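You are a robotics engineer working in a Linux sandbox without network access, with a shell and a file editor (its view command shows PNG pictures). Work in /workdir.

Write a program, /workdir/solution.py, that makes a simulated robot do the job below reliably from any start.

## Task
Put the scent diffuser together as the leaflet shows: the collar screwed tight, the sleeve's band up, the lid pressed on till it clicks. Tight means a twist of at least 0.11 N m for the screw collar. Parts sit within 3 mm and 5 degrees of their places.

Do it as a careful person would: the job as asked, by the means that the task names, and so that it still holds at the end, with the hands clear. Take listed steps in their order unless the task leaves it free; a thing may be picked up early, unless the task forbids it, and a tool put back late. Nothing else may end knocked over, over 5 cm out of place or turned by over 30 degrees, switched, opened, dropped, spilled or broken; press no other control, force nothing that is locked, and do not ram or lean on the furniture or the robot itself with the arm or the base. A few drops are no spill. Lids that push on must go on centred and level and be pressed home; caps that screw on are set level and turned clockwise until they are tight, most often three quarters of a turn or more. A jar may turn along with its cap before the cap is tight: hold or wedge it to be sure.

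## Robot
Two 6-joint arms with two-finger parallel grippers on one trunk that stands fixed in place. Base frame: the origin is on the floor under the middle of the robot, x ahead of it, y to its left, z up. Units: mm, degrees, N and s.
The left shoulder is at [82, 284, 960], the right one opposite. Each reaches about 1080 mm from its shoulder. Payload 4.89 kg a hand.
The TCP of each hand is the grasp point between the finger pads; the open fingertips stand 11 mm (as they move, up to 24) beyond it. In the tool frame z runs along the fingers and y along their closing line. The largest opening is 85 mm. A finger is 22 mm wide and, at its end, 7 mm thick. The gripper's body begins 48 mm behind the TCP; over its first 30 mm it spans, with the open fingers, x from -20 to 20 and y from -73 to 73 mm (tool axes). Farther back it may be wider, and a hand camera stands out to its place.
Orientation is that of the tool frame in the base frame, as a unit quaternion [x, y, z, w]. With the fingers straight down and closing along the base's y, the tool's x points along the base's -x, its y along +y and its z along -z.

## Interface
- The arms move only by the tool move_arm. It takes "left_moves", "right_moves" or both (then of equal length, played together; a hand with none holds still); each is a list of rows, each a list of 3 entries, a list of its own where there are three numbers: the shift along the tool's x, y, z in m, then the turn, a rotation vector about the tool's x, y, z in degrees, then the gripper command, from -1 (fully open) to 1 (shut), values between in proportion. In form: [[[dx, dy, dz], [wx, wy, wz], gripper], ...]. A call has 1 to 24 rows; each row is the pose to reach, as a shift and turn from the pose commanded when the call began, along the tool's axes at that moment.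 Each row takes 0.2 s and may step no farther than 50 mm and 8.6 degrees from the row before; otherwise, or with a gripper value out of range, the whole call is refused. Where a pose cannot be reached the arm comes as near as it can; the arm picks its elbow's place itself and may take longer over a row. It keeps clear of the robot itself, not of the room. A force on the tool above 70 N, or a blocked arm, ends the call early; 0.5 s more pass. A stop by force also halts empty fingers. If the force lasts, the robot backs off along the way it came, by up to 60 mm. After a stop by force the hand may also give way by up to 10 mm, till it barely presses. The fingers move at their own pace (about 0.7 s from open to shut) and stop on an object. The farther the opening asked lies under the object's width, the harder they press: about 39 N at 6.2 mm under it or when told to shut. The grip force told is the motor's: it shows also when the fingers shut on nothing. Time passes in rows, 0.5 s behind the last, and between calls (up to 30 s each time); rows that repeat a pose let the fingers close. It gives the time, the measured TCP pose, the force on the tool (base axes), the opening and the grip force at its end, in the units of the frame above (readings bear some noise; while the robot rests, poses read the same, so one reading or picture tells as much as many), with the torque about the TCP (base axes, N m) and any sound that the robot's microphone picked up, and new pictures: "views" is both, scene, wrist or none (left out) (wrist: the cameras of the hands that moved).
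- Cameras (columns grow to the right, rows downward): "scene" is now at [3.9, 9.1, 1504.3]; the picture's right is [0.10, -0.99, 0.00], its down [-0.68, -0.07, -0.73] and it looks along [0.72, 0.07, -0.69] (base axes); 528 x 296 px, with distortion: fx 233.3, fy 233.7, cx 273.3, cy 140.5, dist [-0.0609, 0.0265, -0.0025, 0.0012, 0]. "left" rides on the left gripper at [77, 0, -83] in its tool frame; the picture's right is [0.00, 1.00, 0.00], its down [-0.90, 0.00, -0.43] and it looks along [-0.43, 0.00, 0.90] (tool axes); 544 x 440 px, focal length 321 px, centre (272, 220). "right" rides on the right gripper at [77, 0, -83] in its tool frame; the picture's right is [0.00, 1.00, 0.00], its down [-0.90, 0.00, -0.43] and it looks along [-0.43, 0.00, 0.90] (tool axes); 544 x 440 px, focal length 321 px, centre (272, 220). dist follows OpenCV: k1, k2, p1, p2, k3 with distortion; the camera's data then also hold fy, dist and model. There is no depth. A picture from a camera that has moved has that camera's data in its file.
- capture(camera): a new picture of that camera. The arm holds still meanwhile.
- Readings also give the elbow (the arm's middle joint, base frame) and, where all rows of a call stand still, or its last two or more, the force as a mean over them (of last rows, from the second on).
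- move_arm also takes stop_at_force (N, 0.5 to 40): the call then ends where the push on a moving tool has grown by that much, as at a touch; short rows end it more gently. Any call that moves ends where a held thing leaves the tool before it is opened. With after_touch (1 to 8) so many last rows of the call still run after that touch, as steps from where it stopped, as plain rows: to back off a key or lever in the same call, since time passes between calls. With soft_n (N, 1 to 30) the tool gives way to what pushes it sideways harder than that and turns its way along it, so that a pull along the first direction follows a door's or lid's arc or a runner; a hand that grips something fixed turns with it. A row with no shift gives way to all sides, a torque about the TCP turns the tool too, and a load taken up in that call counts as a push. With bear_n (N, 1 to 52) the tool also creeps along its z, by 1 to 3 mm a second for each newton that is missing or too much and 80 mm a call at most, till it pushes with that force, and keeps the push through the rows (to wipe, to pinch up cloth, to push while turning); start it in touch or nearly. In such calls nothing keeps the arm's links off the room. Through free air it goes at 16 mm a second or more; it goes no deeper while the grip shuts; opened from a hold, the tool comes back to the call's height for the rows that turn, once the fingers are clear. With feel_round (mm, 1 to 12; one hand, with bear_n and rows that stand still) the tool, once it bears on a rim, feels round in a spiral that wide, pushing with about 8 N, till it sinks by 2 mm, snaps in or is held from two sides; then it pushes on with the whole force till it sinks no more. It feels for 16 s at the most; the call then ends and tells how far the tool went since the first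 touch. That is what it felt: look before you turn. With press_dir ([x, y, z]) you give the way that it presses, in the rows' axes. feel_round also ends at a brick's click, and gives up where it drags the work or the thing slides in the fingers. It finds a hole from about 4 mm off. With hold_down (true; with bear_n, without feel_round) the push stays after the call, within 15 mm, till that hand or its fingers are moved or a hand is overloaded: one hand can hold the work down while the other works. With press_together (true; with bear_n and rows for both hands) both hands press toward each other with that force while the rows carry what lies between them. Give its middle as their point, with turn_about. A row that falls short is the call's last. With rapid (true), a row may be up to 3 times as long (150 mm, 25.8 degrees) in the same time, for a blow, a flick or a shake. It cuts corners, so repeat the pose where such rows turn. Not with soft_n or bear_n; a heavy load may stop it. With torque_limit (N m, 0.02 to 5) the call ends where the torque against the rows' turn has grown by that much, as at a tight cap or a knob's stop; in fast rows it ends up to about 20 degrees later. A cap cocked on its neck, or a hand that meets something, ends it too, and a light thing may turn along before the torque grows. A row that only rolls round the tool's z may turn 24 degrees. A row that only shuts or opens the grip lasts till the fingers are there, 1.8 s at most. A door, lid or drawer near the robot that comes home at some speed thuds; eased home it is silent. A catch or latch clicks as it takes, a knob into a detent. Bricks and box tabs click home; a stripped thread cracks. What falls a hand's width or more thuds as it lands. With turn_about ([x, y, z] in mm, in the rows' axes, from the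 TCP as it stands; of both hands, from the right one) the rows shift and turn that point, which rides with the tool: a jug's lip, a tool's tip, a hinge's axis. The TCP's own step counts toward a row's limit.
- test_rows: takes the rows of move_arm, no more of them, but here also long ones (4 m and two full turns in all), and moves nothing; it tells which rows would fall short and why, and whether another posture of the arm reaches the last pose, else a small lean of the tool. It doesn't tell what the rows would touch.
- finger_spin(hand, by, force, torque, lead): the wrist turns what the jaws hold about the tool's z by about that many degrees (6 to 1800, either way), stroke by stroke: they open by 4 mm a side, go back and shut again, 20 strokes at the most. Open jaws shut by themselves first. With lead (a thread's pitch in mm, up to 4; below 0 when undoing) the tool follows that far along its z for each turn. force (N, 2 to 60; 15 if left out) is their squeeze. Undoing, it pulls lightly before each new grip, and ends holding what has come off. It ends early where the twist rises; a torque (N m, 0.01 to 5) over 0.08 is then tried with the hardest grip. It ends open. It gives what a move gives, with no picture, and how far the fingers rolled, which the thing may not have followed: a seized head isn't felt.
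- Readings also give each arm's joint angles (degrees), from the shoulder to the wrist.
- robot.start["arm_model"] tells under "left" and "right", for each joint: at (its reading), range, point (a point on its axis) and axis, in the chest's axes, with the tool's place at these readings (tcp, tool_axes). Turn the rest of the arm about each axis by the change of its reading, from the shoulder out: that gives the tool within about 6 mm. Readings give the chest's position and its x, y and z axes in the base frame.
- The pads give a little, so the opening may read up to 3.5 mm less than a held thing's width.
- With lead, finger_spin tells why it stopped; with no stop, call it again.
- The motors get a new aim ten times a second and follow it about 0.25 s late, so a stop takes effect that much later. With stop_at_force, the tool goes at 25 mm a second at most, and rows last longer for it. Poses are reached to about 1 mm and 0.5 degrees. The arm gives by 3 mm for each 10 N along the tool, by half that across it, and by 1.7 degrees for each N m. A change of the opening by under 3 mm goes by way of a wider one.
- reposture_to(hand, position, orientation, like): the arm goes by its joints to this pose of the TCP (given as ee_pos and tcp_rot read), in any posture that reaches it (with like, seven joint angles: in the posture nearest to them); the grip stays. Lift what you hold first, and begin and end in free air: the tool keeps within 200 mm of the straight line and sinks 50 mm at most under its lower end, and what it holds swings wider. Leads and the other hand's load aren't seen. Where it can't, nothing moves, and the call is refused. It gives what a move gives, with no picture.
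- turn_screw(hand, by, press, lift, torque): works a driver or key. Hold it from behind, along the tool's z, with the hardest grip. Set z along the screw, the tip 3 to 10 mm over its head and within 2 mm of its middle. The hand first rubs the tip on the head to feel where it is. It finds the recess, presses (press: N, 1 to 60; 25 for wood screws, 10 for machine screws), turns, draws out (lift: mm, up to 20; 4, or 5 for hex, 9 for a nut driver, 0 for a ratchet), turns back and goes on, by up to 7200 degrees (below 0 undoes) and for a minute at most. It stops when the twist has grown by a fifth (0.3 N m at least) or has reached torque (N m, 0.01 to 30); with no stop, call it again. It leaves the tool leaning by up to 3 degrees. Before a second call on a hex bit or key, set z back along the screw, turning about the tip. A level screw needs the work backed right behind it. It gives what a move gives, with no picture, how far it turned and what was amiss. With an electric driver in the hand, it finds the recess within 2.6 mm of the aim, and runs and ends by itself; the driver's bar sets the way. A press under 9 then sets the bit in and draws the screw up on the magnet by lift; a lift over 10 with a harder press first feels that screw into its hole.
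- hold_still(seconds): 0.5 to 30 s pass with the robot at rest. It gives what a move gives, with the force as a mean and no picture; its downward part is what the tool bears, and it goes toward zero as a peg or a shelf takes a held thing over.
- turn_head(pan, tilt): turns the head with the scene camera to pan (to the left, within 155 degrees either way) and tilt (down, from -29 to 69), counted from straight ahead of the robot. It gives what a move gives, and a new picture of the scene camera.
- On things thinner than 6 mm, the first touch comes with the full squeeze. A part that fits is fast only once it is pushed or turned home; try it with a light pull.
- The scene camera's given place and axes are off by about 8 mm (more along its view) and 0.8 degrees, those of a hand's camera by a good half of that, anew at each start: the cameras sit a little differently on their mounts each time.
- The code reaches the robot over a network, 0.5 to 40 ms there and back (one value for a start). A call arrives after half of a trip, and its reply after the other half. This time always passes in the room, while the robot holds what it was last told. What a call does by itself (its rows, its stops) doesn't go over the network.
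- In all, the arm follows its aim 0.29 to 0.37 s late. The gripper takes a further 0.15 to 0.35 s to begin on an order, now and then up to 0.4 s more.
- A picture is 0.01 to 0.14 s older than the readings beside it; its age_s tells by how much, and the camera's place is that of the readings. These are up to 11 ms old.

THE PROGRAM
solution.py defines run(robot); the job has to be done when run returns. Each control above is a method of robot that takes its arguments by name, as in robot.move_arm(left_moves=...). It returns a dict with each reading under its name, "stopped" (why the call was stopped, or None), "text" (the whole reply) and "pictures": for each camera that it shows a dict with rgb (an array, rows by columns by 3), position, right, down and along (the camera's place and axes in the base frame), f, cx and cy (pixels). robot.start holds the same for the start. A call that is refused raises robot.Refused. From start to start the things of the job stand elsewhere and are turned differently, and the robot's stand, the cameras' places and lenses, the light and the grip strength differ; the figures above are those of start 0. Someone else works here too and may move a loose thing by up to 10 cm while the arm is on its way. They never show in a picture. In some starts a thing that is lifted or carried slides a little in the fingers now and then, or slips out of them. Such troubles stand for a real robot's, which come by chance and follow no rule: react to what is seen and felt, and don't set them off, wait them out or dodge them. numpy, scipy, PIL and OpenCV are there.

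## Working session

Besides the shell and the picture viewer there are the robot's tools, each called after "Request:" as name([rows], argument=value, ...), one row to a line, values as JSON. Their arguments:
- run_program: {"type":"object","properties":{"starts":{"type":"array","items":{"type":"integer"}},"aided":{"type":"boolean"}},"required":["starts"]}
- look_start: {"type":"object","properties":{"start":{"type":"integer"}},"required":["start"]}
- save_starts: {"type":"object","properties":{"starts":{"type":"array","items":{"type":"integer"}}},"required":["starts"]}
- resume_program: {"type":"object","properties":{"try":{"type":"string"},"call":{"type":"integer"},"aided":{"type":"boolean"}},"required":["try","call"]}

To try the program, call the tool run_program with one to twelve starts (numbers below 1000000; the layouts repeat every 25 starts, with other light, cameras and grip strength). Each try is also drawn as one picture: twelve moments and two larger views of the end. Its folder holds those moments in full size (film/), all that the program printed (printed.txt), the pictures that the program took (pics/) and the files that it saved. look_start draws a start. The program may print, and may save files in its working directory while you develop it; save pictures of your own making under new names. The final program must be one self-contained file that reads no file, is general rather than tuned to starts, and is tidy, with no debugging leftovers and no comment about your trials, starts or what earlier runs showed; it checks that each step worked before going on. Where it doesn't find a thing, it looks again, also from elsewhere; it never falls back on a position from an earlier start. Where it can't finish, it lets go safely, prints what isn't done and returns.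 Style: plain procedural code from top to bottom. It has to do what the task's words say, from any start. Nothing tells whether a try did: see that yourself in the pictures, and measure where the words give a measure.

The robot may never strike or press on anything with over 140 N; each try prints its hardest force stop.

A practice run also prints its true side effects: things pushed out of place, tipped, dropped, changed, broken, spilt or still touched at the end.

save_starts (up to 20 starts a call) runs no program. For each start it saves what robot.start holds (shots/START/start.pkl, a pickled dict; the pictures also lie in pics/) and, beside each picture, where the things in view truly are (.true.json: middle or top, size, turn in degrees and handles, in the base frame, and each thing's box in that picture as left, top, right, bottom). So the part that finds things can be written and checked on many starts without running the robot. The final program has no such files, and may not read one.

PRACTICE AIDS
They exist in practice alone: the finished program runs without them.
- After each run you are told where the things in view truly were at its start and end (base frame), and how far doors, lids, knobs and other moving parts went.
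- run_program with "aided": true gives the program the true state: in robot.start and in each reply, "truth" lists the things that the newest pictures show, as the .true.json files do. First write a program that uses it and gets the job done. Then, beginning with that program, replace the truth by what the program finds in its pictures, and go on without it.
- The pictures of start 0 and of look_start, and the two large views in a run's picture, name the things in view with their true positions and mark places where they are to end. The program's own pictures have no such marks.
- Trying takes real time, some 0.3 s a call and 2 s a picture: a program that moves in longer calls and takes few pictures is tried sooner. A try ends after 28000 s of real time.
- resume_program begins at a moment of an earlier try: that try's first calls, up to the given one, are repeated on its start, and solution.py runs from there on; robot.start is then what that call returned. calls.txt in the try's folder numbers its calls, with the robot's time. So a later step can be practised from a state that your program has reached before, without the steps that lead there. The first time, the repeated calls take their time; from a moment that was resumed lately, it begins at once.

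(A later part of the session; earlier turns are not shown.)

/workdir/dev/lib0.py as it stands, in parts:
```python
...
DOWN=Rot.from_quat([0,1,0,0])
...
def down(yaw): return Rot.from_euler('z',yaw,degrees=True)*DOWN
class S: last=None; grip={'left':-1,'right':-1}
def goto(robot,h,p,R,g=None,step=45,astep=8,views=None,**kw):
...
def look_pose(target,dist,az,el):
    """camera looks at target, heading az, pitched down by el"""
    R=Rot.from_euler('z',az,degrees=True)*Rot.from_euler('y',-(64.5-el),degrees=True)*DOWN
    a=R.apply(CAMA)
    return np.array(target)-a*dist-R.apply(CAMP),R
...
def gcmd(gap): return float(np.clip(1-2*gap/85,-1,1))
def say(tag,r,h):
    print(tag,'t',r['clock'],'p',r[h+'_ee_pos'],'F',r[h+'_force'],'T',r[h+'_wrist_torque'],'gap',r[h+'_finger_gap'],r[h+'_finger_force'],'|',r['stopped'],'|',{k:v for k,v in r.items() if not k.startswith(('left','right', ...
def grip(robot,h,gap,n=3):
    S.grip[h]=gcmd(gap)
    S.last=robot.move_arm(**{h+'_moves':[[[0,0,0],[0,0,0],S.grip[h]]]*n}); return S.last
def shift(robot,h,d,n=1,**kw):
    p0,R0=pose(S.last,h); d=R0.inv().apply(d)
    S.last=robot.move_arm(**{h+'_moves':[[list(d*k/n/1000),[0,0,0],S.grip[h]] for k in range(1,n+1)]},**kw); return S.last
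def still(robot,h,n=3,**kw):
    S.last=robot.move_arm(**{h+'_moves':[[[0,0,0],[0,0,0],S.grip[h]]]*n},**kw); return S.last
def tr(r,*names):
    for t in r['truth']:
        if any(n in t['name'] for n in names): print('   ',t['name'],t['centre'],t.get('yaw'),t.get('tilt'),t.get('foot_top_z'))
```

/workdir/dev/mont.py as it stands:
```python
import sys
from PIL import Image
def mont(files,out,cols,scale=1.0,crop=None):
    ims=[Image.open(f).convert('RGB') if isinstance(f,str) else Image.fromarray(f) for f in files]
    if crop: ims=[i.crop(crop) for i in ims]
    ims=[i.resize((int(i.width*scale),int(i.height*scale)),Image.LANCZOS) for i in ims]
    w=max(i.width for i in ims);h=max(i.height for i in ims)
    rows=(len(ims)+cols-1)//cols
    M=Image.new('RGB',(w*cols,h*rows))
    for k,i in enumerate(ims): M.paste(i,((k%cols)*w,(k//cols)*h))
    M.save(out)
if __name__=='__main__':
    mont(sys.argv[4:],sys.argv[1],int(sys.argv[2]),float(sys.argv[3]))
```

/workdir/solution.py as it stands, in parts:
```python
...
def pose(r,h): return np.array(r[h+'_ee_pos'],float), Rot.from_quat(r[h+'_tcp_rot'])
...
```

View /workdir/runs/005_start12/film.png

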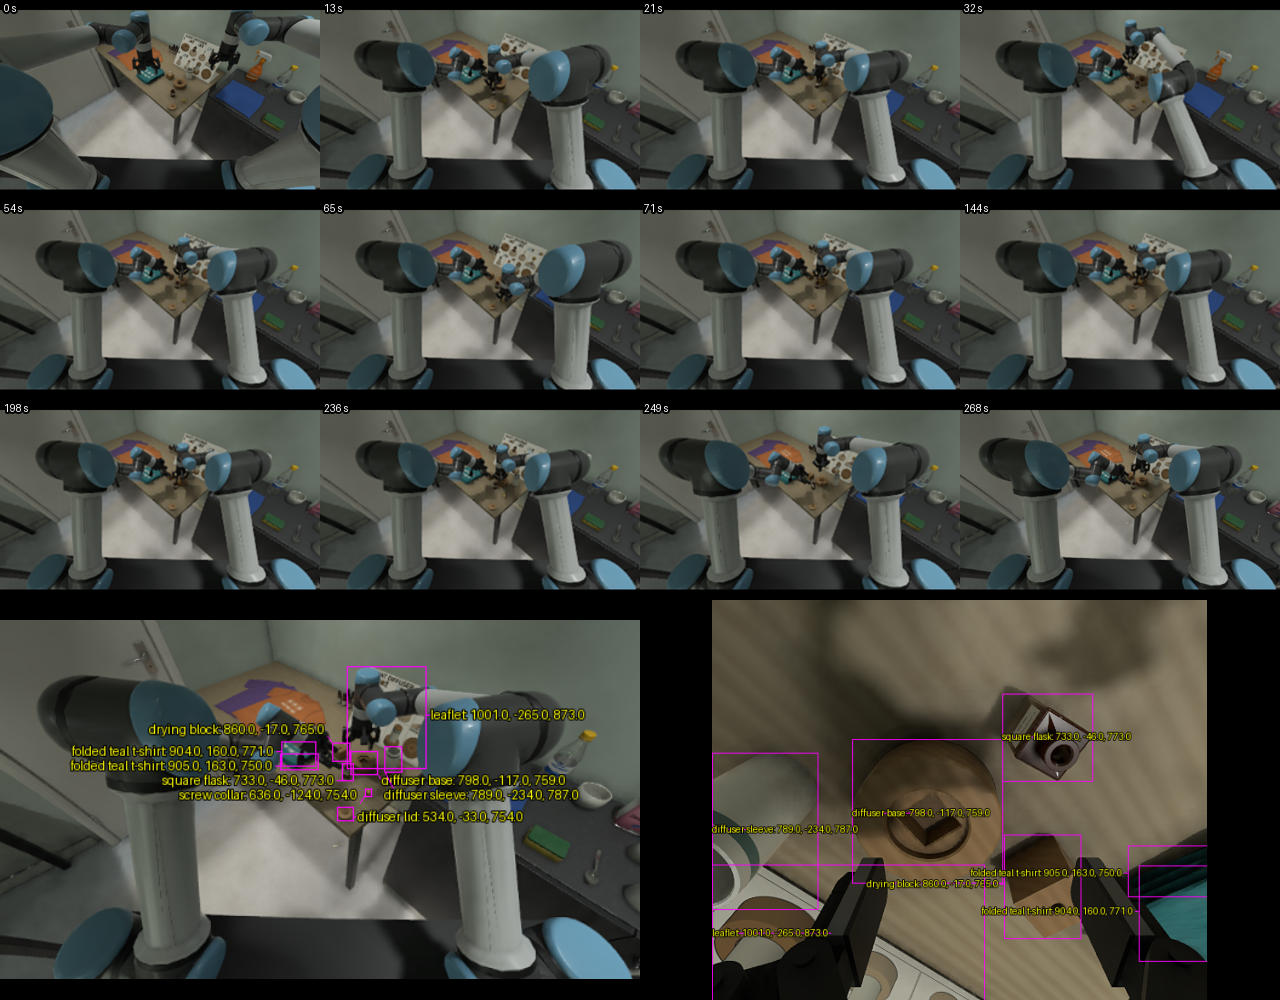

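```bash
cd /workdir; grep -vE '^(left_|right_|chest|head|clock|right joints|stopped in)' runs/005_start12/printed.txt | sed 's/| {.*//' | cut -c1-230 | tail -n +28 | head -42; python3 -c "
import sys,glob;sys.path.insert(0,'dev')
from mont import mont
import numpy as np
from PIL import Image
f=sorted(glob.glob('runs/005_start12/pics/*left.png'))
print(len(f))
L=lambda x:np.array(Image.open(x).convert('RGB').rotate(180))
mont([L(f[i]) for i in (1,4,5,6,9,15)],'dev/m1.png',3,1.1)
"
```

```text
feel t 54.3 p [764.3, -98.0, 849.9] F [-0.7, -3.8, 8.9] T [-0.31, 0.02, -0.01] gap 12.1 40.1 | None 
    square flask [742.0, -77.0, 773.0] -128.0 0 [740.0, 806.0]
    mist nozzle [764.0, -98.0, 813.0] 127.0 0 [778.0, 848.0]
open t 56.5 p [764.2, -97.8, 849.9] F [-0.2, -0.7, 0.8] T [0.0, -0.01, 0.01] gap 30.4 0.1 | None 
    square flask [742.0, -77.0, 773.0] -128.0 0 [740.0, 806.0]
at t 62.5 p [594.5, -119.7, 767.5] F [1.0, 0.4, -0.8] T [-0.01, -0.03, 0.06] gap 45.7 0.1 | None 
grip t 64.5 p [594.3, -119.8, 767.6] F [-0.4, -0.3, 0.8] T [-0.01, 0.04, 0.0] gap 27.7 39.9 | None 
    screw collar [592.0, -120.0, 748.0] 69.0 0 [740.0, 755.0]
up t 66.4 p [590.7, -122.2, 888.5] F [-0.1, 0.7, 0.1] T [0.01, -0.02, 0.0] gap 27.7 40.0 | None 
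over t 67.9 p [766.1, -97.4, 889.8] F [0.7, -0.7, 0.0] T [-0.03, 0.06, -0.01] gap 27.7 39.6 | None 
    screw collar [764.0, -98.0, 869.0] 69.0 0 [862.0, 877.0]
touch t 71.3 p [766.2, -97.2, 826.6] F [0.6, 0.4, 0.3] T [-0.01, 0.01, 0.0] gap 27.7 39.7 | None 
    screw collar [765.0, -97.0, 806.0] 69.0 0 [799.0, 814.0]
feel t 89.3 p [764.3, -96.8, 815.9] F [-1.6, -1.3, 7.1] T [0.07, 0.09, 0.05] gap 27.7 39.4 | None 
    square flask [741.0, -76.0, 774.0] -128.0 2 [740.0, 808.0]
    screw collar [763.0, -97.0, 796.0] 70.0 0 [788.0, 803.0]
spin t 143.6 p [765.1, -98.6, 809.8] F [0.0, 0.0, 0.5] T [-0.01, 0.01, -0.01] gap 41.9 0.1 | None 
fingers rolled: 720.0
strokes: 6
    diffuser base [805.0, -118.0, 759.0] -137.0 0 [740.0, 778.0]
    square flask [735.0, -61.0, 773.0] -148.0 0 [740.0, 806.0]
    screw collar [762.0, -99.0, 785.0] 70.0 0 [778.0, 793.0]
spin t 198.2 p [764.1, -97.1, 810.4] F [0.2, 0.1, -0.3] T [0.02, 0.03, -0.02] gap 41.4 0.1 | None 
fingers rolled: 720.0
strokes: 6
    diffuser base [805.0, -118.0, 759.0] -138.0 0 [740.0, 778.0]
    square flask [735.0, -61.0, 773.0] -148.0 0 [740.0, 806.0]
    screw collar [762.0, -90.0, 785.0] 69.0 0 [778.0, 793.0]
open t 199.5 p [764.2, -97.1, 810.4] F [-0.2, 0.8, 0.0] T [-0.01, 0.0, 0.03] gap 44.6 0.1 | None 
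    screw collar [679.0, -110.0, 754.0] 18.0 90 [734.0, 774.0]
at t 205.0 p [867.2, -186.5, 830.7] F [0.1, 0.4, 0.5] T [0.01, 0.03, -0.01] gap 75.4 0.0 | None 
grip t 207.2 p [867.2, -186.5, 830.8] F [0.7, 0.9, 0.4] T [-0.03, 0.01, 0.0] gap 0.0 32.6 | None 
    diffuser sleeve [789.0, -234.0, 787.0] -27.0 0 [740.0, 835.0]
up t 209.1 p [866.6, -186.1, 960.3] F [-0.5, -0.1, -0.3] T [-0.01, -0.01, -0.02] gap 0.0 32.3 | None 
over t 210.6 p [765.7, -96.8, 955.3] F [0.2, 0.5, -0.5] T [-0.05, -0.01, -0.05] gap 0.0 32.3 | None 
    diffuser sleeve [789.0, -234.0, 787.0] -27.0 0 [740.0, 835.0]
touch t 215.6 p [764.9, -96.6, 850.6] F [0.3, 0.3, 0.0] T [0.0, -0.02, 0.02] gap 0.0 32.0 | None 
    diffuser sleeve [789.0, -234.0, 787.0] -27.0 0 [740.0, 835.0]
feel t 235.9 p [759.4, -94.2, 801.7] F [-3.7, -5.6, 8.2] T [-0.11, 0.08, -0.03] gap 0.0 31.8 | None 
    diffuser base [798.0, -117.0, 759.0] -142.0 0 [740.0, 778.0]
    diffuser sleeve [789.0, -234.0, 787.0] -27.0 0 [740.0, 835.0]
open t 238.5 p [759.7, -94.2, 801.7] F [-0.3, 0.3, 0.2] T [-0.04, 0.02, -0.02] gap 75.6 0.1 | None 
23
```

View /workdir/dev/m1.png

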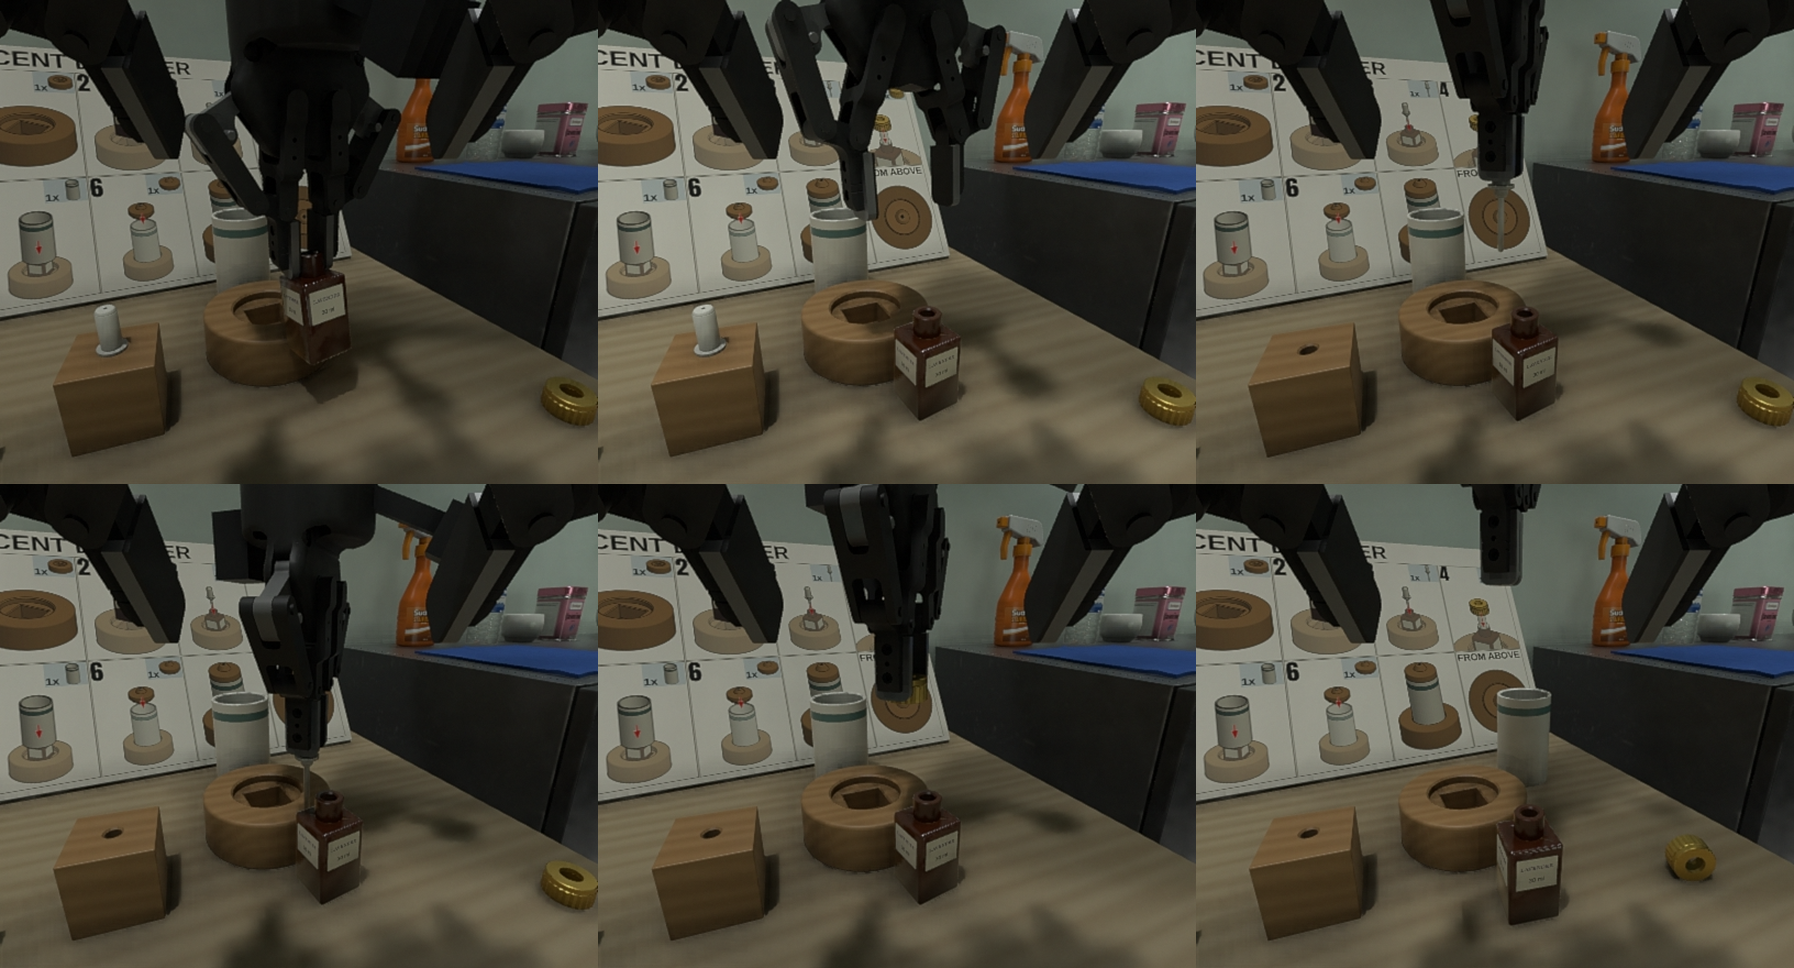

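```bash
cd /workdir; cat dev/lib0.py | sed "s/,'|',{k:v for k,v in r.items().*/,'|',{k:v for k,v in r.items() if not k.startswith(('left','right','chest','head','stopped')) and k not in('text','pictures','truth','clock','arm_model')})/; s/'|',r\['stopped'\]/'|',(r['stopped'] or '')[25:75]/" > dev/lib1.py; cp dev/lib1.py solution.py; cat >> solution.py <<'E'
def wrap(a,m=90): return (a+m/2)%m-m/2
def run(robot):
    S.last=robot.start
    h='right'
    T={t['name']:t for t in robot.start['truth']}
    def upd(r): T.update({t['name']:t for t in r['truth']})
    def B(): return np.array(T['diffuser base']['centre'][:2])
    by=wrap(T['diffuser base']['yaw'])
    po,Ro=look_pose([*B(),830],270,-70,22)
    park=po+[-60,230,60]
    goto(robot,'left',[park[0],park[1],1050],DOWN); goto(robot,'left',park,Ro)
    def snap(*n):
        upd(robot.capture(camera='left')); r=robot.capture(camera='right'); upd(r); tr(r,*n)
    def fetch(name,z,gap,yaw,zc):
        goto(robot,'left',park,Ro)
        c=T[name]['centre'][:2]
        S.grip[h]=gcmd(gap)
        goto(robot,h,[*c,940],down(yaw)); goto(robot,h,[*c,z+70],down(yaw)); upd(robot.capture(camera=h))
        c=T[name]['centre'][:2]; goto(robot,h,[*c,z+70],down(yaw))
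        say('at',goto(robot,h,[*c,z],down(yaw),step=15),h); robot.capture(camera=h)
        say('grip',grip(robot,h,0),h); tr(robot.capture(camera=h),name)
        say('up',goto(robot,h,[*c,zc],down(yaw),step=25),h)
    def over(name,z,yaw):
        say('over',goto(robot,h,[*B(),z],down(yaw)),h); goto(robot,'left',po,Ro); snap(name,'base')
        d=B()-T[name]['centre'][:2]; shift(robot,h,[*d,0]); print('corr',d)
    def leave(gap):
        say('open',grip(robot,h,gap),h); shift(robot,h,[0,0,70],3)
    fy=wrap(T['square flask']['yaw'])
    fetch('square flask',793,50,fy,870)
    over('square flask',850,by)
    say('touch',shift(robot,h,[0,0,-55],11,stop_at_force=5),h); snap('flask','base')
    say('feel',still(robot,h,3,bear_n=12,feel_round=4),h); snap('flask','base')
    leave(50); snap('flask','base')
    fetch('mist nozzle',820,30,0,920)
    over('mist nozzle',910,0)
    say('touch',shift(robot,h,[0,0,-75],15,stop_at_force=4),h); snap('nozzle')
    say('feel',still(robot,h,3,bear_n=8,feel_round=4),h); snap('nozzle','flask')
    leave(30); snap('nozzle','flask')
    fetch('screw collar',767,45,0,890)
    over('screw collar',890,0)
    say('touch',shift(robot,h,[0,0,-65],13,stop_at_force=4),h); snap('collar')
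    say('feel',still(robot,h,3,bear_n=8,feel_round=4),h); snap('collar','nozzle','flask')
    goto(robot,'left',park,Ro)
    for k in range(1):
        S.last=robot.finger_spin(hand=h,by=720,force=25,torque=0.14,lead=2); say('spin',S.last,h); snap('collar','base','flask')
    goto(robot,'left',po,Ro)
    leave(45); snap('collar')
    fetch('diffuser sleeve',830,75,0,960)
    over('diffuser sleeve',955,0)
    say('touch',shift(robot,h,[0,0,-105],21,stop_at_force=5),h); snap('sleeve')
    say('feel',still(robot,h,3,bear_n=12,feel_round=4),h); snap('sleeve','base')
    leave(75); snap('sleeve')
    fetch('diffuser lid',769,75,0,920)
    over('diffuser lid',910,0)
    say('touch',shift(robot,h,[0,0,-35],7,stop_at_force=5),h); snap('lid')
    say('feel',still(robot,h,3,bear_n=30,feel_round=4),h); snap('lid','sleeve')
    leave(75); snap('lid','sleeve','base')
E
```

```text
(no output)
```

Request:
run_program(starts=[12], aided=true)

```text
start 12: the program crashed; ended at 197 s after 97 calls; force stops 0; side effects: diffuser sleeve on the floor; picture: runs/006_start12/film.png
truly, at the start (base frame, mm): diffuser base middle [765.0, -97.0, 759.0], turned -132.0 degrees; square flask middle [651.0, -36.0, 773.0], turned -76.0 degrees; mist nozzle middle [860.0, -17.0, 782.0], turned 129.0 degrees; diffuser sleeve middle [867.0, -186.0, 787.0], turned -29.0 degrees; screw collar middle [593.0, -121.0, 747.0], turned 70.0 degrees; diffuser lid middle [534.0, -33.0, 754.0], turned -81.0 degrees; face cloth middle [549.0, -495.0, 853.0], its own corners [[551.0, -316.0, 853.0], [376.0, -485.0, 854.0], [545.0, -664.0, 853.0], [720.0, -495.0, 854.0]], 100% lying open; small spray bottle trigger middle [754.0, -612.0, 1030.0], turned to -0.0 degrees (shut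 0.0, open 20.0); small spray bottle middle [733.0, -634.0, 962.0], turned -135.0 degrees; drying block middle [860.0, -17.0, 765.0], turned -141.0 degrees
truly, at the end (base frame, mm): diffuser base middle [762.0, -95.0, 759.0], turned -131.0 degrees; square flask middle [762.0, -95.0, 783.0], turned -133.0 degrees; mist nozzle middle [762.0, -95.0, 808.0], turned 125.0 degrees; diffuser sleeve middle [369.0, -281.0, 28.0], turned 76.0 degrees; screw collar middle [762.0, -95.0, 816.0], turned 68.0 degrees; diffuser lid middle [534.0, -33.0, 754.0], turned -81.0 degrees; drying block middle [860.0, -17.0, 765.0], turned -141.0 degrees; folded teal t-shirt middle [904.0, 160.0, 771.0], turned -134.0 degrees; folded teal t-shirt middle [905.0, 163.0, 750.0], turned -136.0 degrees; leaflet middle [1001.0, -265.0, 873.0], turned -135.0 degrees
truly, parts that move: small spray bottle trigger turns from 0 (shut) to 20 (open) degrees: -0 at the start, -0 to -0 on the way, -0 at the end
0] F [5.8, 1.0, 7.0] T [0.04, -0.18, 0.02] gap 27.5 39.5 |  | {'the right tool went since the first touch': [-1.1, -2.1, -2.1]}
    square flask [762.0, -95.0, 783.0] -131.0 1 [750.0, 817.0]
    mist nozzle [761.0, -95.0, 808.0] 128.0 1 [773.0, 843.0]
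    screw collar [761.0, -96.0, 821.0] 67.0 1 [813.0, 828.0]
spin t 177.2 p [762.3, -95.1, 835.8] F [0.2, 0.3, 0.4] T [-0.05, 0.01, 0.0] gap 41.4 0.0 |  | {'fingers rolled': 720.0, 'strokes': 6}
    diffuser base [762.0, -95.0, 759.0] -131.0 0 [740.0, 778.0]
    square flask [762.0, -95.0, 783.0] -133.0 0 [750.0, 816.0]
    screw collar [762.0, -95.0, 816.0] 68.0 0 [809.0, 824.0]
open t 180.6 p [762.2, -95.0, 835.9] F [0.0, 0.7, -0.5] T [-0.01, 0.0, -0.03] gap 44.7 0.1 |  | {}
    screw collar [762.0, -95.0, 816.0] 68.0 0 [809.0, 824.0]
at t 189.0 p [868.0, -185.8, 830.0] F [0.5, -0.1, 0.5] T [0.02, 0.02, 0.01] gap 74.7 0.0 |  | {}
grip t 190.9 p [868.0, -185.7, 830.2] F [0.0, 1.2, 0.3] T [0.04, 0.04, 0.03] gap 55.5 39.5 |  | {}
    diffuser sleeve [867.0, -186.0, 788.0] -28.0 0 [740.0, 835.0]
up t 193.1 p [866.7, -185.8, 956.8] F [0.8, -0.9, 0.5] T [0.01, -0.01, -0.01] gap 0.0 32.2 | and): the held thing left the tool; the commanded  | {}
over t 194.7 p [761.1, -93.5, 955.5] F [0.0, 0.4, 0.9] T [0.02, -0.03, 0.02] gap 0.0 31.8 |  | {'heard': 'thud, thud'}
    diffuser base [762.0, -95.0, 759.0] -131.0 0 [740.0, 778.0]
    diffuser sleeve [369.0, -281.0, 28.0] 76.0 90 [-10.0, 67.0]
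Traceback (most recent call last):
  File "solution.py", line 91, in run
    over('diffuser sleeve',955,0)
    ~~~~^^^^^^^^^^^^^^^^^^^^^^^^^
  File "solution.py", line 67, in over
    d=B()-T[name]['centre'][:2]; shift(robot,h,[*d,0]); print('corr',d)
                                 ~~~~~^^^^^^^^^^^^^^^^
  File "solution.py", line 37, in shift
    S.last=robot.move_arm(**{h+'_moves':[[list(d*k/n/1000),[0,0,0],S.grip[h]] for k in range(1,n+1)]},**kw); return S.last
           ~~~~~~~~~~~~~~^^^^^^^^^^^^^^^^^^^^^^^^^^^^^^^^^^^^^^^^^^^^^^^^^^^^^^^^^^^^^^^^^^^^^^^^^^^^^^^^^^
Refused: row 1 steps farther than a row can; nothing moved
```

```bash
cd /workdir; cat $(ls -d runs/*/ | tail -1)printed.txt | cut -c1-260 | head -62
```

```text
at t 11.3 p [652.7, -34.9, 794.6] F [0.8, -0.3, -0.5] T [0.02, 0.0, 0.02] gap 49.8 0.0 |  | {}
grip t 13.2 p [652.6, -35.0, 794.5] F [0.5, 0.7, -1.1] T [0.01, 0.0, -0.01] gap 32.1 40.0 |  | {}
    square flask [651.0, -36.0, 773.0] -76.0 0 [740.0, 806.0]
up t 14.8 p [651.3, -38.9, 870.6] F [-0.2, 0.2, -1.0] T [0.03, 0.01, -0.01] gap 32.1 39.6 |  | {}
over t 17.1 p [764.7, -94.9, 848.9] F [0.4, 0.0, -0.4] T [0.0, 0.01, 0.0] gap 32.1 39.9 |  | {}
    diffuser base [765.0, -97.0, 759.0] -132.0 0 [740.0, 778.0]
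    square flask [763.0, -94.0, 827.0] -132.0 1 [794.0, 861.0]
corr [ 2. -3.]
touch t 23.0 p [766.5, -98.1, 804.6] F [0.2, -0.4, 0.3] T [-0.06, -0.01, 0.01] gap 32.1 39.3 | hand): the force on the tool changed by as much as | {}
    diffuser base [765.0, -97.0, 759.0] -132.0 0 [740.0, 778.0]
    square flask [765.0, -97.0, 783.0] -132.0 1 [750.0, 816.0]
feel t 40.3 p [764.2, -94.5, 804.4] F [-8.6, -3.3, 9.8] T [-0.29, 0.34, -0.11] gap 32.1 39.8 |  | {'the right tool went since the first touch': [-2.7, 3.1, -0.1]}
    diffuser base [762.0, -94.0, 759.0] -132.0 0 [740.0, 778.0]
    square flask [763.0, -93.0, 783.0] -131.0 0 [750.0, 816.0]
open t 42.5 p [764.2, -94.6, 804.5] F [-0.1, 0.4, -0.1] T [0.0, 0.01, 0.01] gap 50.5 0.0 |  | {}
    diffuser base [762.0, -94.0, 759.0] -132.0 0 [740.0, 778.0]
    square flask [763.0, -93.0, 783.0] -131.0 0 [750.0, 816.0]
at t 51.6 p [860.4, -16.5, 819.3] F [-0.8, -0.1, -0.3] T [-0.02, 0.0, -0.01] gap 30.5 0.1 |  | {}
grip t 53.6 p [860.4, -16.5, 819.2] F [-0.4, 0.4, -0.4] T [0.03, -0.02, -0.03] gap 12.1 40.2 |  | {}
    mist nozzle [860.0, -17.0, 782.0] 129.0 0 [747.0, 817.0]
up t 55.3 p [859.9, -17.6, 920.9] F [0.2, -0.5, -0.2] T [-0.01, 0.0, 0.0] gap 12.1 39.6 |  | {}
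over t 56.7 p [761.2, -94.8, 912.4] F [-0.3, 0.1, -0.6] T [0.03, 0.02, 0.0] gap 12.1 40.0 |  | {}
    diffuser base [762.0, -94.0, 759.0] -132.0 0 [740.0, 778.0]
    mist nozzle [761.0, -94.0, 875.0] 128.0 0 [840.0, 910.0]
corr [1. 0.]
touch t 63.1 p [763.5, -93.4, 845.2] F [-0.5, -1.0, 0.9] T [-0.02, 0.02, 0.03] gap 12.1 40.1 | hand): the force on the tool changed by as much as | {}
    mist nozzle [763.0, -93.0, 808.0] 128.0 0 [773.0, 843.0]
feel t 80.5 p [763.7, -93.8, 845.1] F [-0.9, -0.2, 6.9] T [-0.02, -0.01, -0.04] gap 12.1 39.4 |  | {'the right tool went since the first touch': [0.2, -0.4, 0.0]}
    square flask [763.0, -94.0, 783.0] -132.0 0 [750.0, 816.0]
    mist nozzle [764.0, -94.0, 808.0] 128.0 1 [773.0, 843.0]
open t 82.9 p [763.6, -93.8, 845.2] F [0.0, -0.4, -0.1] T [0.02, -0.03, -0.04] gap 30.4 0.1 |  | {}
    square flask [763.0, -94.0, 783.0] -132.0 0 [750.0, 816.0]
    mist nozzle [763.0, -94.0, 808.0] 128.0 0 [773.0, 843.0]
at t 91.6 p [592.8, -122.8, 766.1] F [0.0, 1.2, 0.1] T [-0.01, 0.01, -0.01] gap 45.8 0.1 |  | {}
grip t 93.5 p [592.7, -122.9, 766.0] F [0.1, -0.1, 0.3] T [0.0, 0.01, 0.0] gap 27.5 39.8 |  | {}
    screw collar [593.0, -123.0, 748.0] 69.0 0 [740.0, 755.0]
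up t 95.7 p [594.0, -119.0, 889.5] F [0.0, -0.1, -0.2] T [0.0, 0.0, 0.02] gap 27.5 40.5 |  | {}
over t 97.2 p [763.1, -96.2, 890.8] F [-0.7, 0.7, 0.4] T [-0.04, 0.01, -0.03] gap 27.5 39.5 |  | {}
    diffuser base [763.0, -94.0, 759.0] -132.0 0 [740.0, 778.0]
    screw collar [763.0, -96.0, 872.0] 67.0 0 [864.0, 880.0]
corr [0. 2.]
touch t 103.3 p [762.7, -93.3, 839.5] F [0.2, 0.8, 2.2] T [0.01, 0.02, -0.01] gap 27.5 39.7 | hand): the force on the tool changed by as much as | {}
    screw collar [762.0, -94.0, 821.0] 67.0 0 [813.0, 828.0]
feel t 120.7 p [761.5, -95.5, 837.0] F [5.8, 1.0, 7.0] T [0.04, -0.18, 0.02] gap 27.5 39.5 |  | {'the right tool went since the first touch': [-1.1, -2.1, -2.1]}
    square flask [762.0, -95.0, 783.0] -131.0 1 [750.0, 817.0]
    mist nozzle [761.0, -95.0, 808.0] 128.0 1 [773.0, 843.0]
    screw collar [761.0, -96.0, 821.0] 67.0 1 [813.0, 828.0]
spin t 177.2 p [762.3, -95.1, 835.8] F [0.2, 0.3, 0.4] T [-0.05, 0.01, 0.0] gap 41.4 0.0 |  | {'fingers rolled': 720.0, 'strokes': 6}
    diffuser base [762.0, -95.0, 759.0] -131.0 0 [740.0, 778.0]
    square flask [762.0, -95.0, 783.0] -133.0 0 [750.0, 816.0]
    screw collar [762.0, -95.0, 816.0] 68.0 0 [809.0, 824.0]
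open t 180.6 p [762.2, -95.0, 835.9] F [0.0, 0.7, -0.5] T [-0.01, 0.0, -0.03] gap 44.7 0.1 |  | {}
    screw collar [762.0, -95.0, 816.0] 68.0 0 [809.0, 824.0]
at t 189.0 p [868.0, -185.8, 830.0] F [0.5, -0.1, 0.5] T [0.02, 0.02, 0.01] gap 74.7 0.0 |  | {}
grip t 190.9 p [868.0, -185.7, 830.2] F [0.0, 1.2, 0.3] T [0.04, 0.04, 0.03] gap 55.5 39.5 |  | {}
    diffuser sleeve [867.0, -186.0, 788.0] -28.0 0 [740.0, 835.0]
up t 193.1 p [866.7, -185.8, 956.8] F [0.8, -0.9, 0.5] T [0.01, -0.01, -0.01] gap 0.0 32.2 | and): the held thing left the tool; the commanded  | {}
over t 194.7 p [761.1, -93.5, 955.5] F [0.0, 0.4, 0.9] T [0.02, -0.03, 0.02] gap 0.0 31.8 |  | {'heard': 'thud, thud'}
    diffuser base [762.0, -95.0, 759.0] -131.0 0 [740.0, 778.0]
    diffuser sleeve [369.0, -281.0, 28.0] 76.0 90 [-10.0, 67.0]
Traceback (most recent call last):
```

```bash
cd /workdir; tail -22 runs/006_start12/calls.txt | tr '\n' ';'; python3 -c "
import sys,glob;sys.path.insert(0,'dev')
from mont import mont
import numpy as np
from PIL import Image
f=sorted(glob.glob('runs/006_start12/pics/*right.png'))
print([x[-13:-10] for x in f])
L=lambda x:np.array(Image.open(x).convert('RGB').rotate(180))
mont([L(f[i]) for i in (2,3,4,7,9,10,11,12,17,18,19,22)],'dev/m1.png',4,1.3,(92,0,452,330))
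f=sorted(glob.glob('runs/006_start12/pics/*left.png'))
mont([L(f[i]) for i in (1,4,5,8,9,10,11,13)],'dev/m2.png',4,3,(197,110,347,310))
"
```

```text
75 177.2 s finger_spin;76 177.2 s capture;77 177.3 s capture;78 179.3 s move_arm;79 180.6 s move_arm;80 181.9 s move_arm;81 181.9 s capture;82 181.9 s capture;83 184.0 s move_arm;84 185.5 s move_arm;85 186.4 s move_arm;86 186.4 s capture;87 187.3 s move_arm;88 189.0 s move_arm;89 189.0 s capture;90 190.9 s move_arm;91 191.0 s capture;92 193.1 s move_arm;93 194.7 s move_arm;94 196.6 s move_arm;95 196.6 s capture;96 196.7 s capture;['000', '007', '011', '013', '019', '024', '028', '032', '037', '041', '043', '049', '054', '058', '062', '067', '071', '073', '079', '084', '088', '093', '098', '102', '106', '108', '113']
```

View /workdir/dev/m1.png

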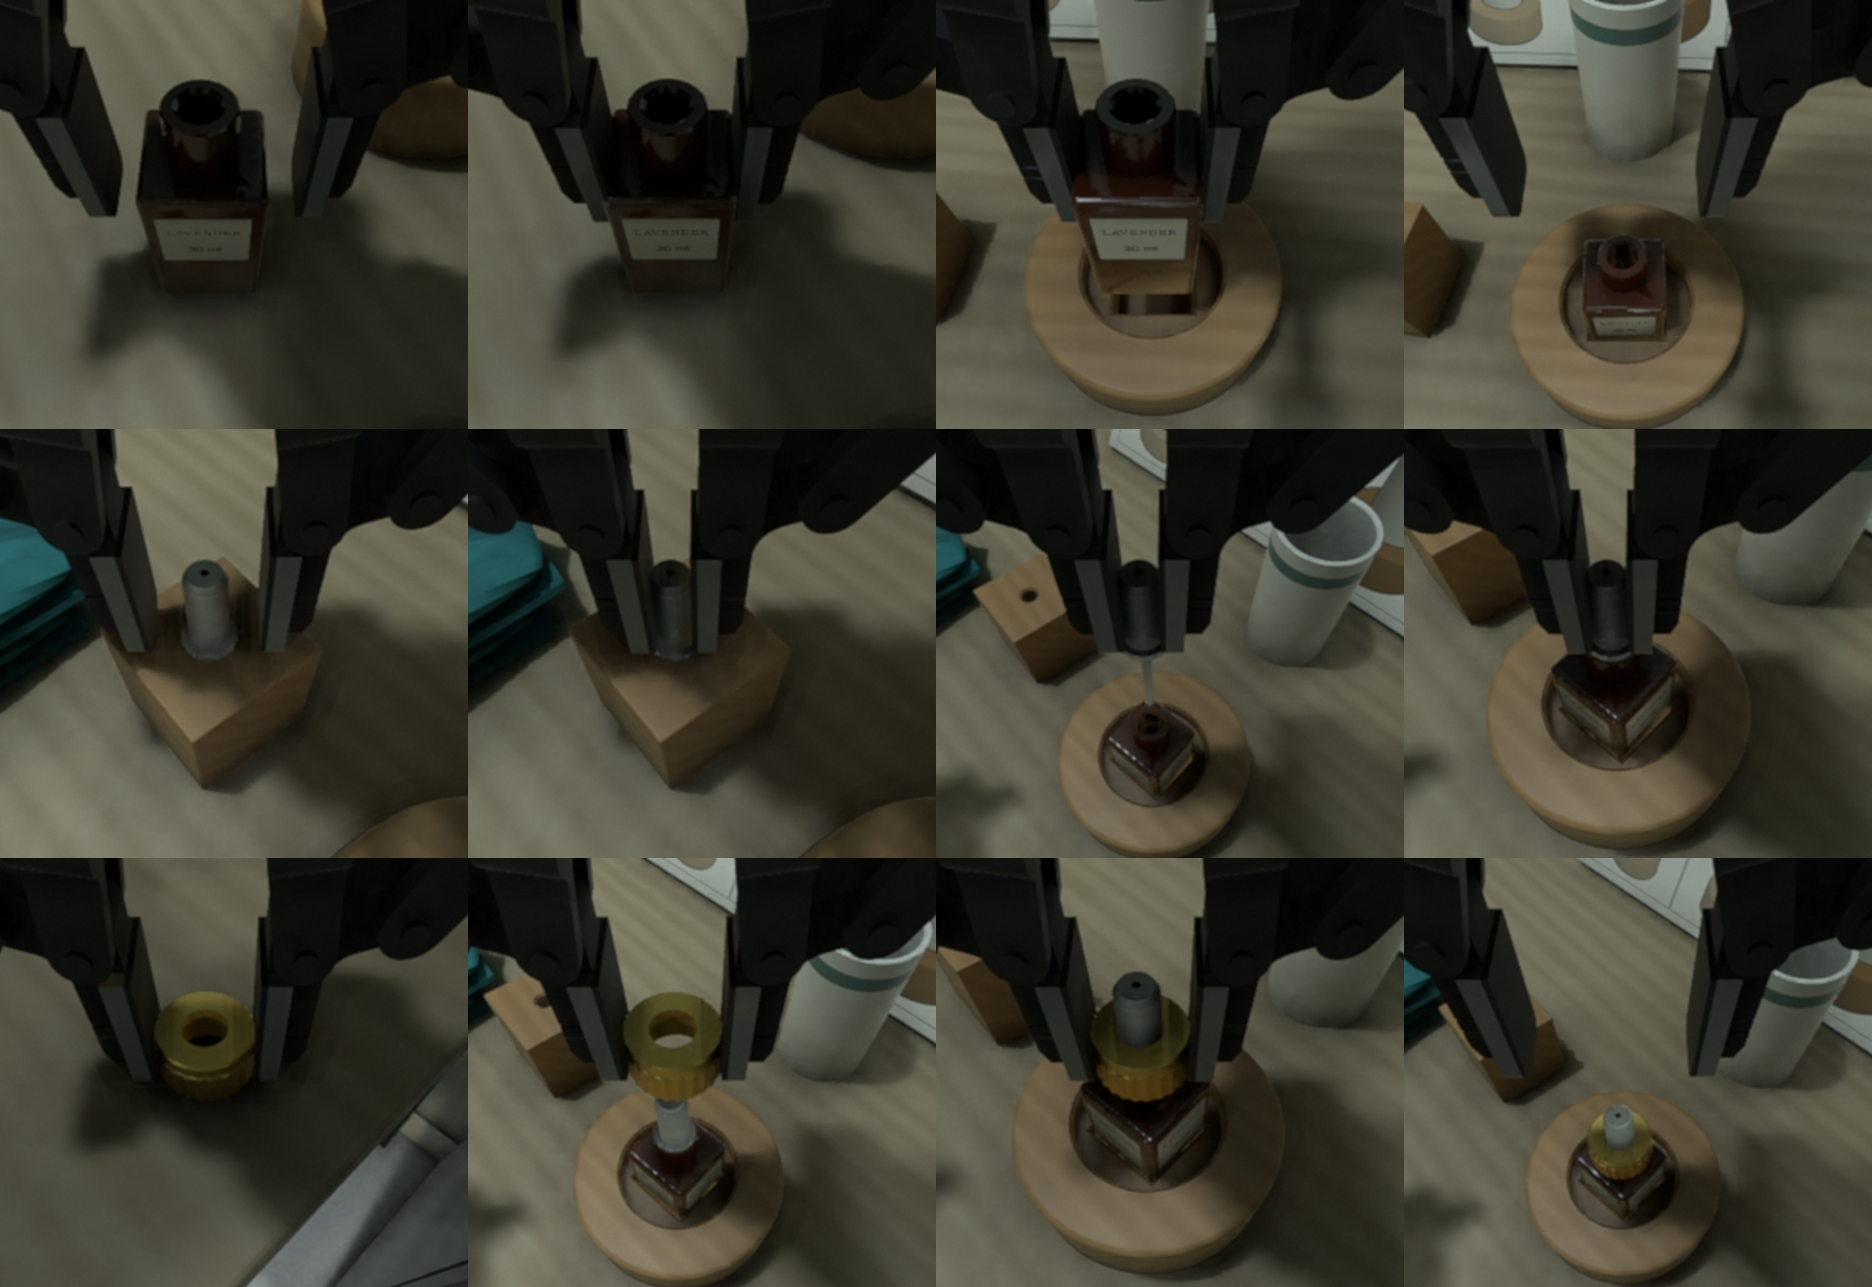

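View /workdir/dev/m2.png

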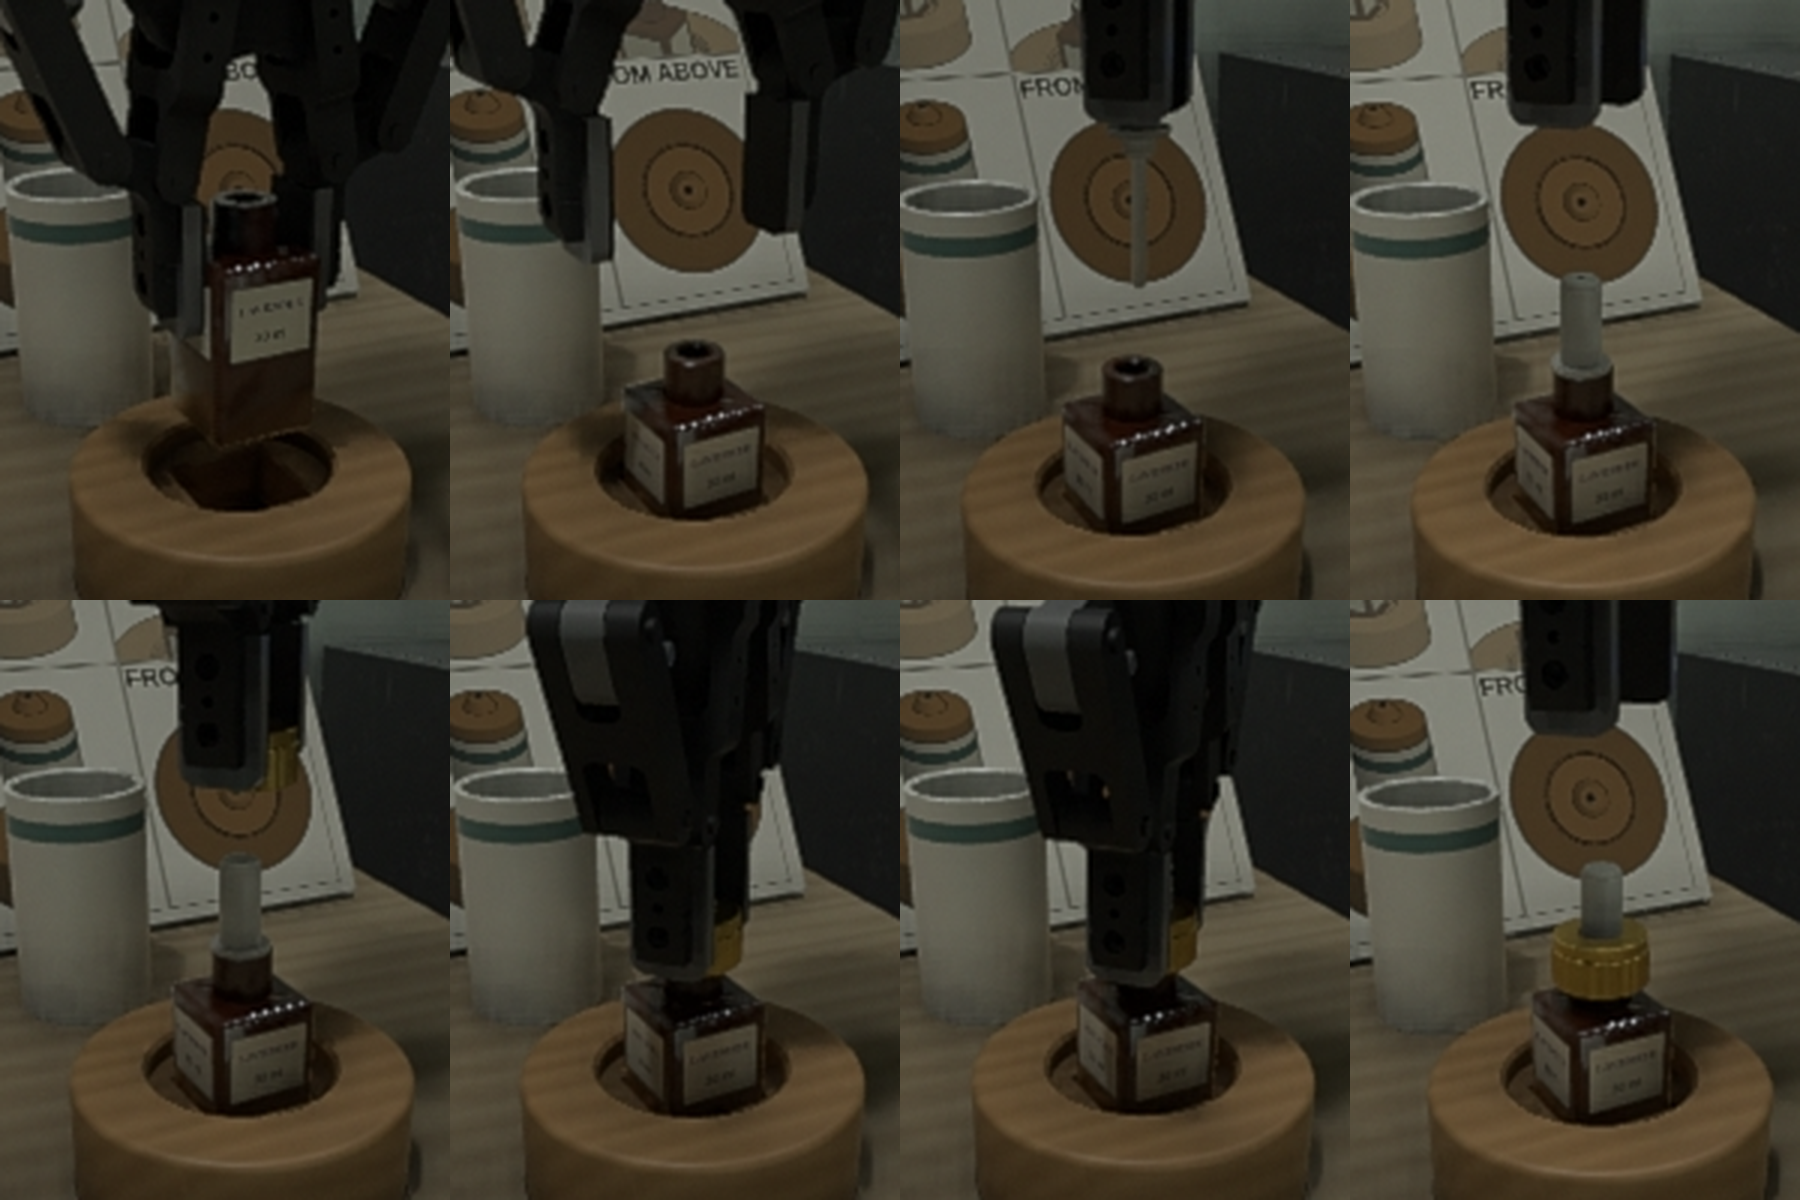

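```bash
cd /workdir; cp dev/lib1.py solution.py; cat >> solution.py <<'E'
def run(robot):
    S.last=robot.start
    h='right'
    S.grip[h]=gcmd(42)
    p0,R0=pose(S.last,h)
    goto(robot,h,[762,-95,834],down(60))
    say('grip',grip(robot,h,0),h)
    r=robot.hold_still(seconds=1); print(r['text'])
    for st in range(2):
        for k in range(6):
            S.last=robot.move_arm(right_moves=[[[0,0,0],[0,0,10],1],[[0,0,0],[0,0,20],1]])
            tz=[robot.hold_still(seconds=0.5)['right_wrist_torque'][2] for _ in range(3)]
            print(k,S.last['right_joint angles'][6],S.last['right_ee_pos'],S.last['right_force'],tz,S.last.get('heard'))
            if k%3==2: tr(robot.capture(camera=h),'collar','flask','base')
        grip(robot,h,42)
        goto(robot,h,[762,-95,834],down(60))
        grip(robot,h,0)
E
```

```text
(no output)
```

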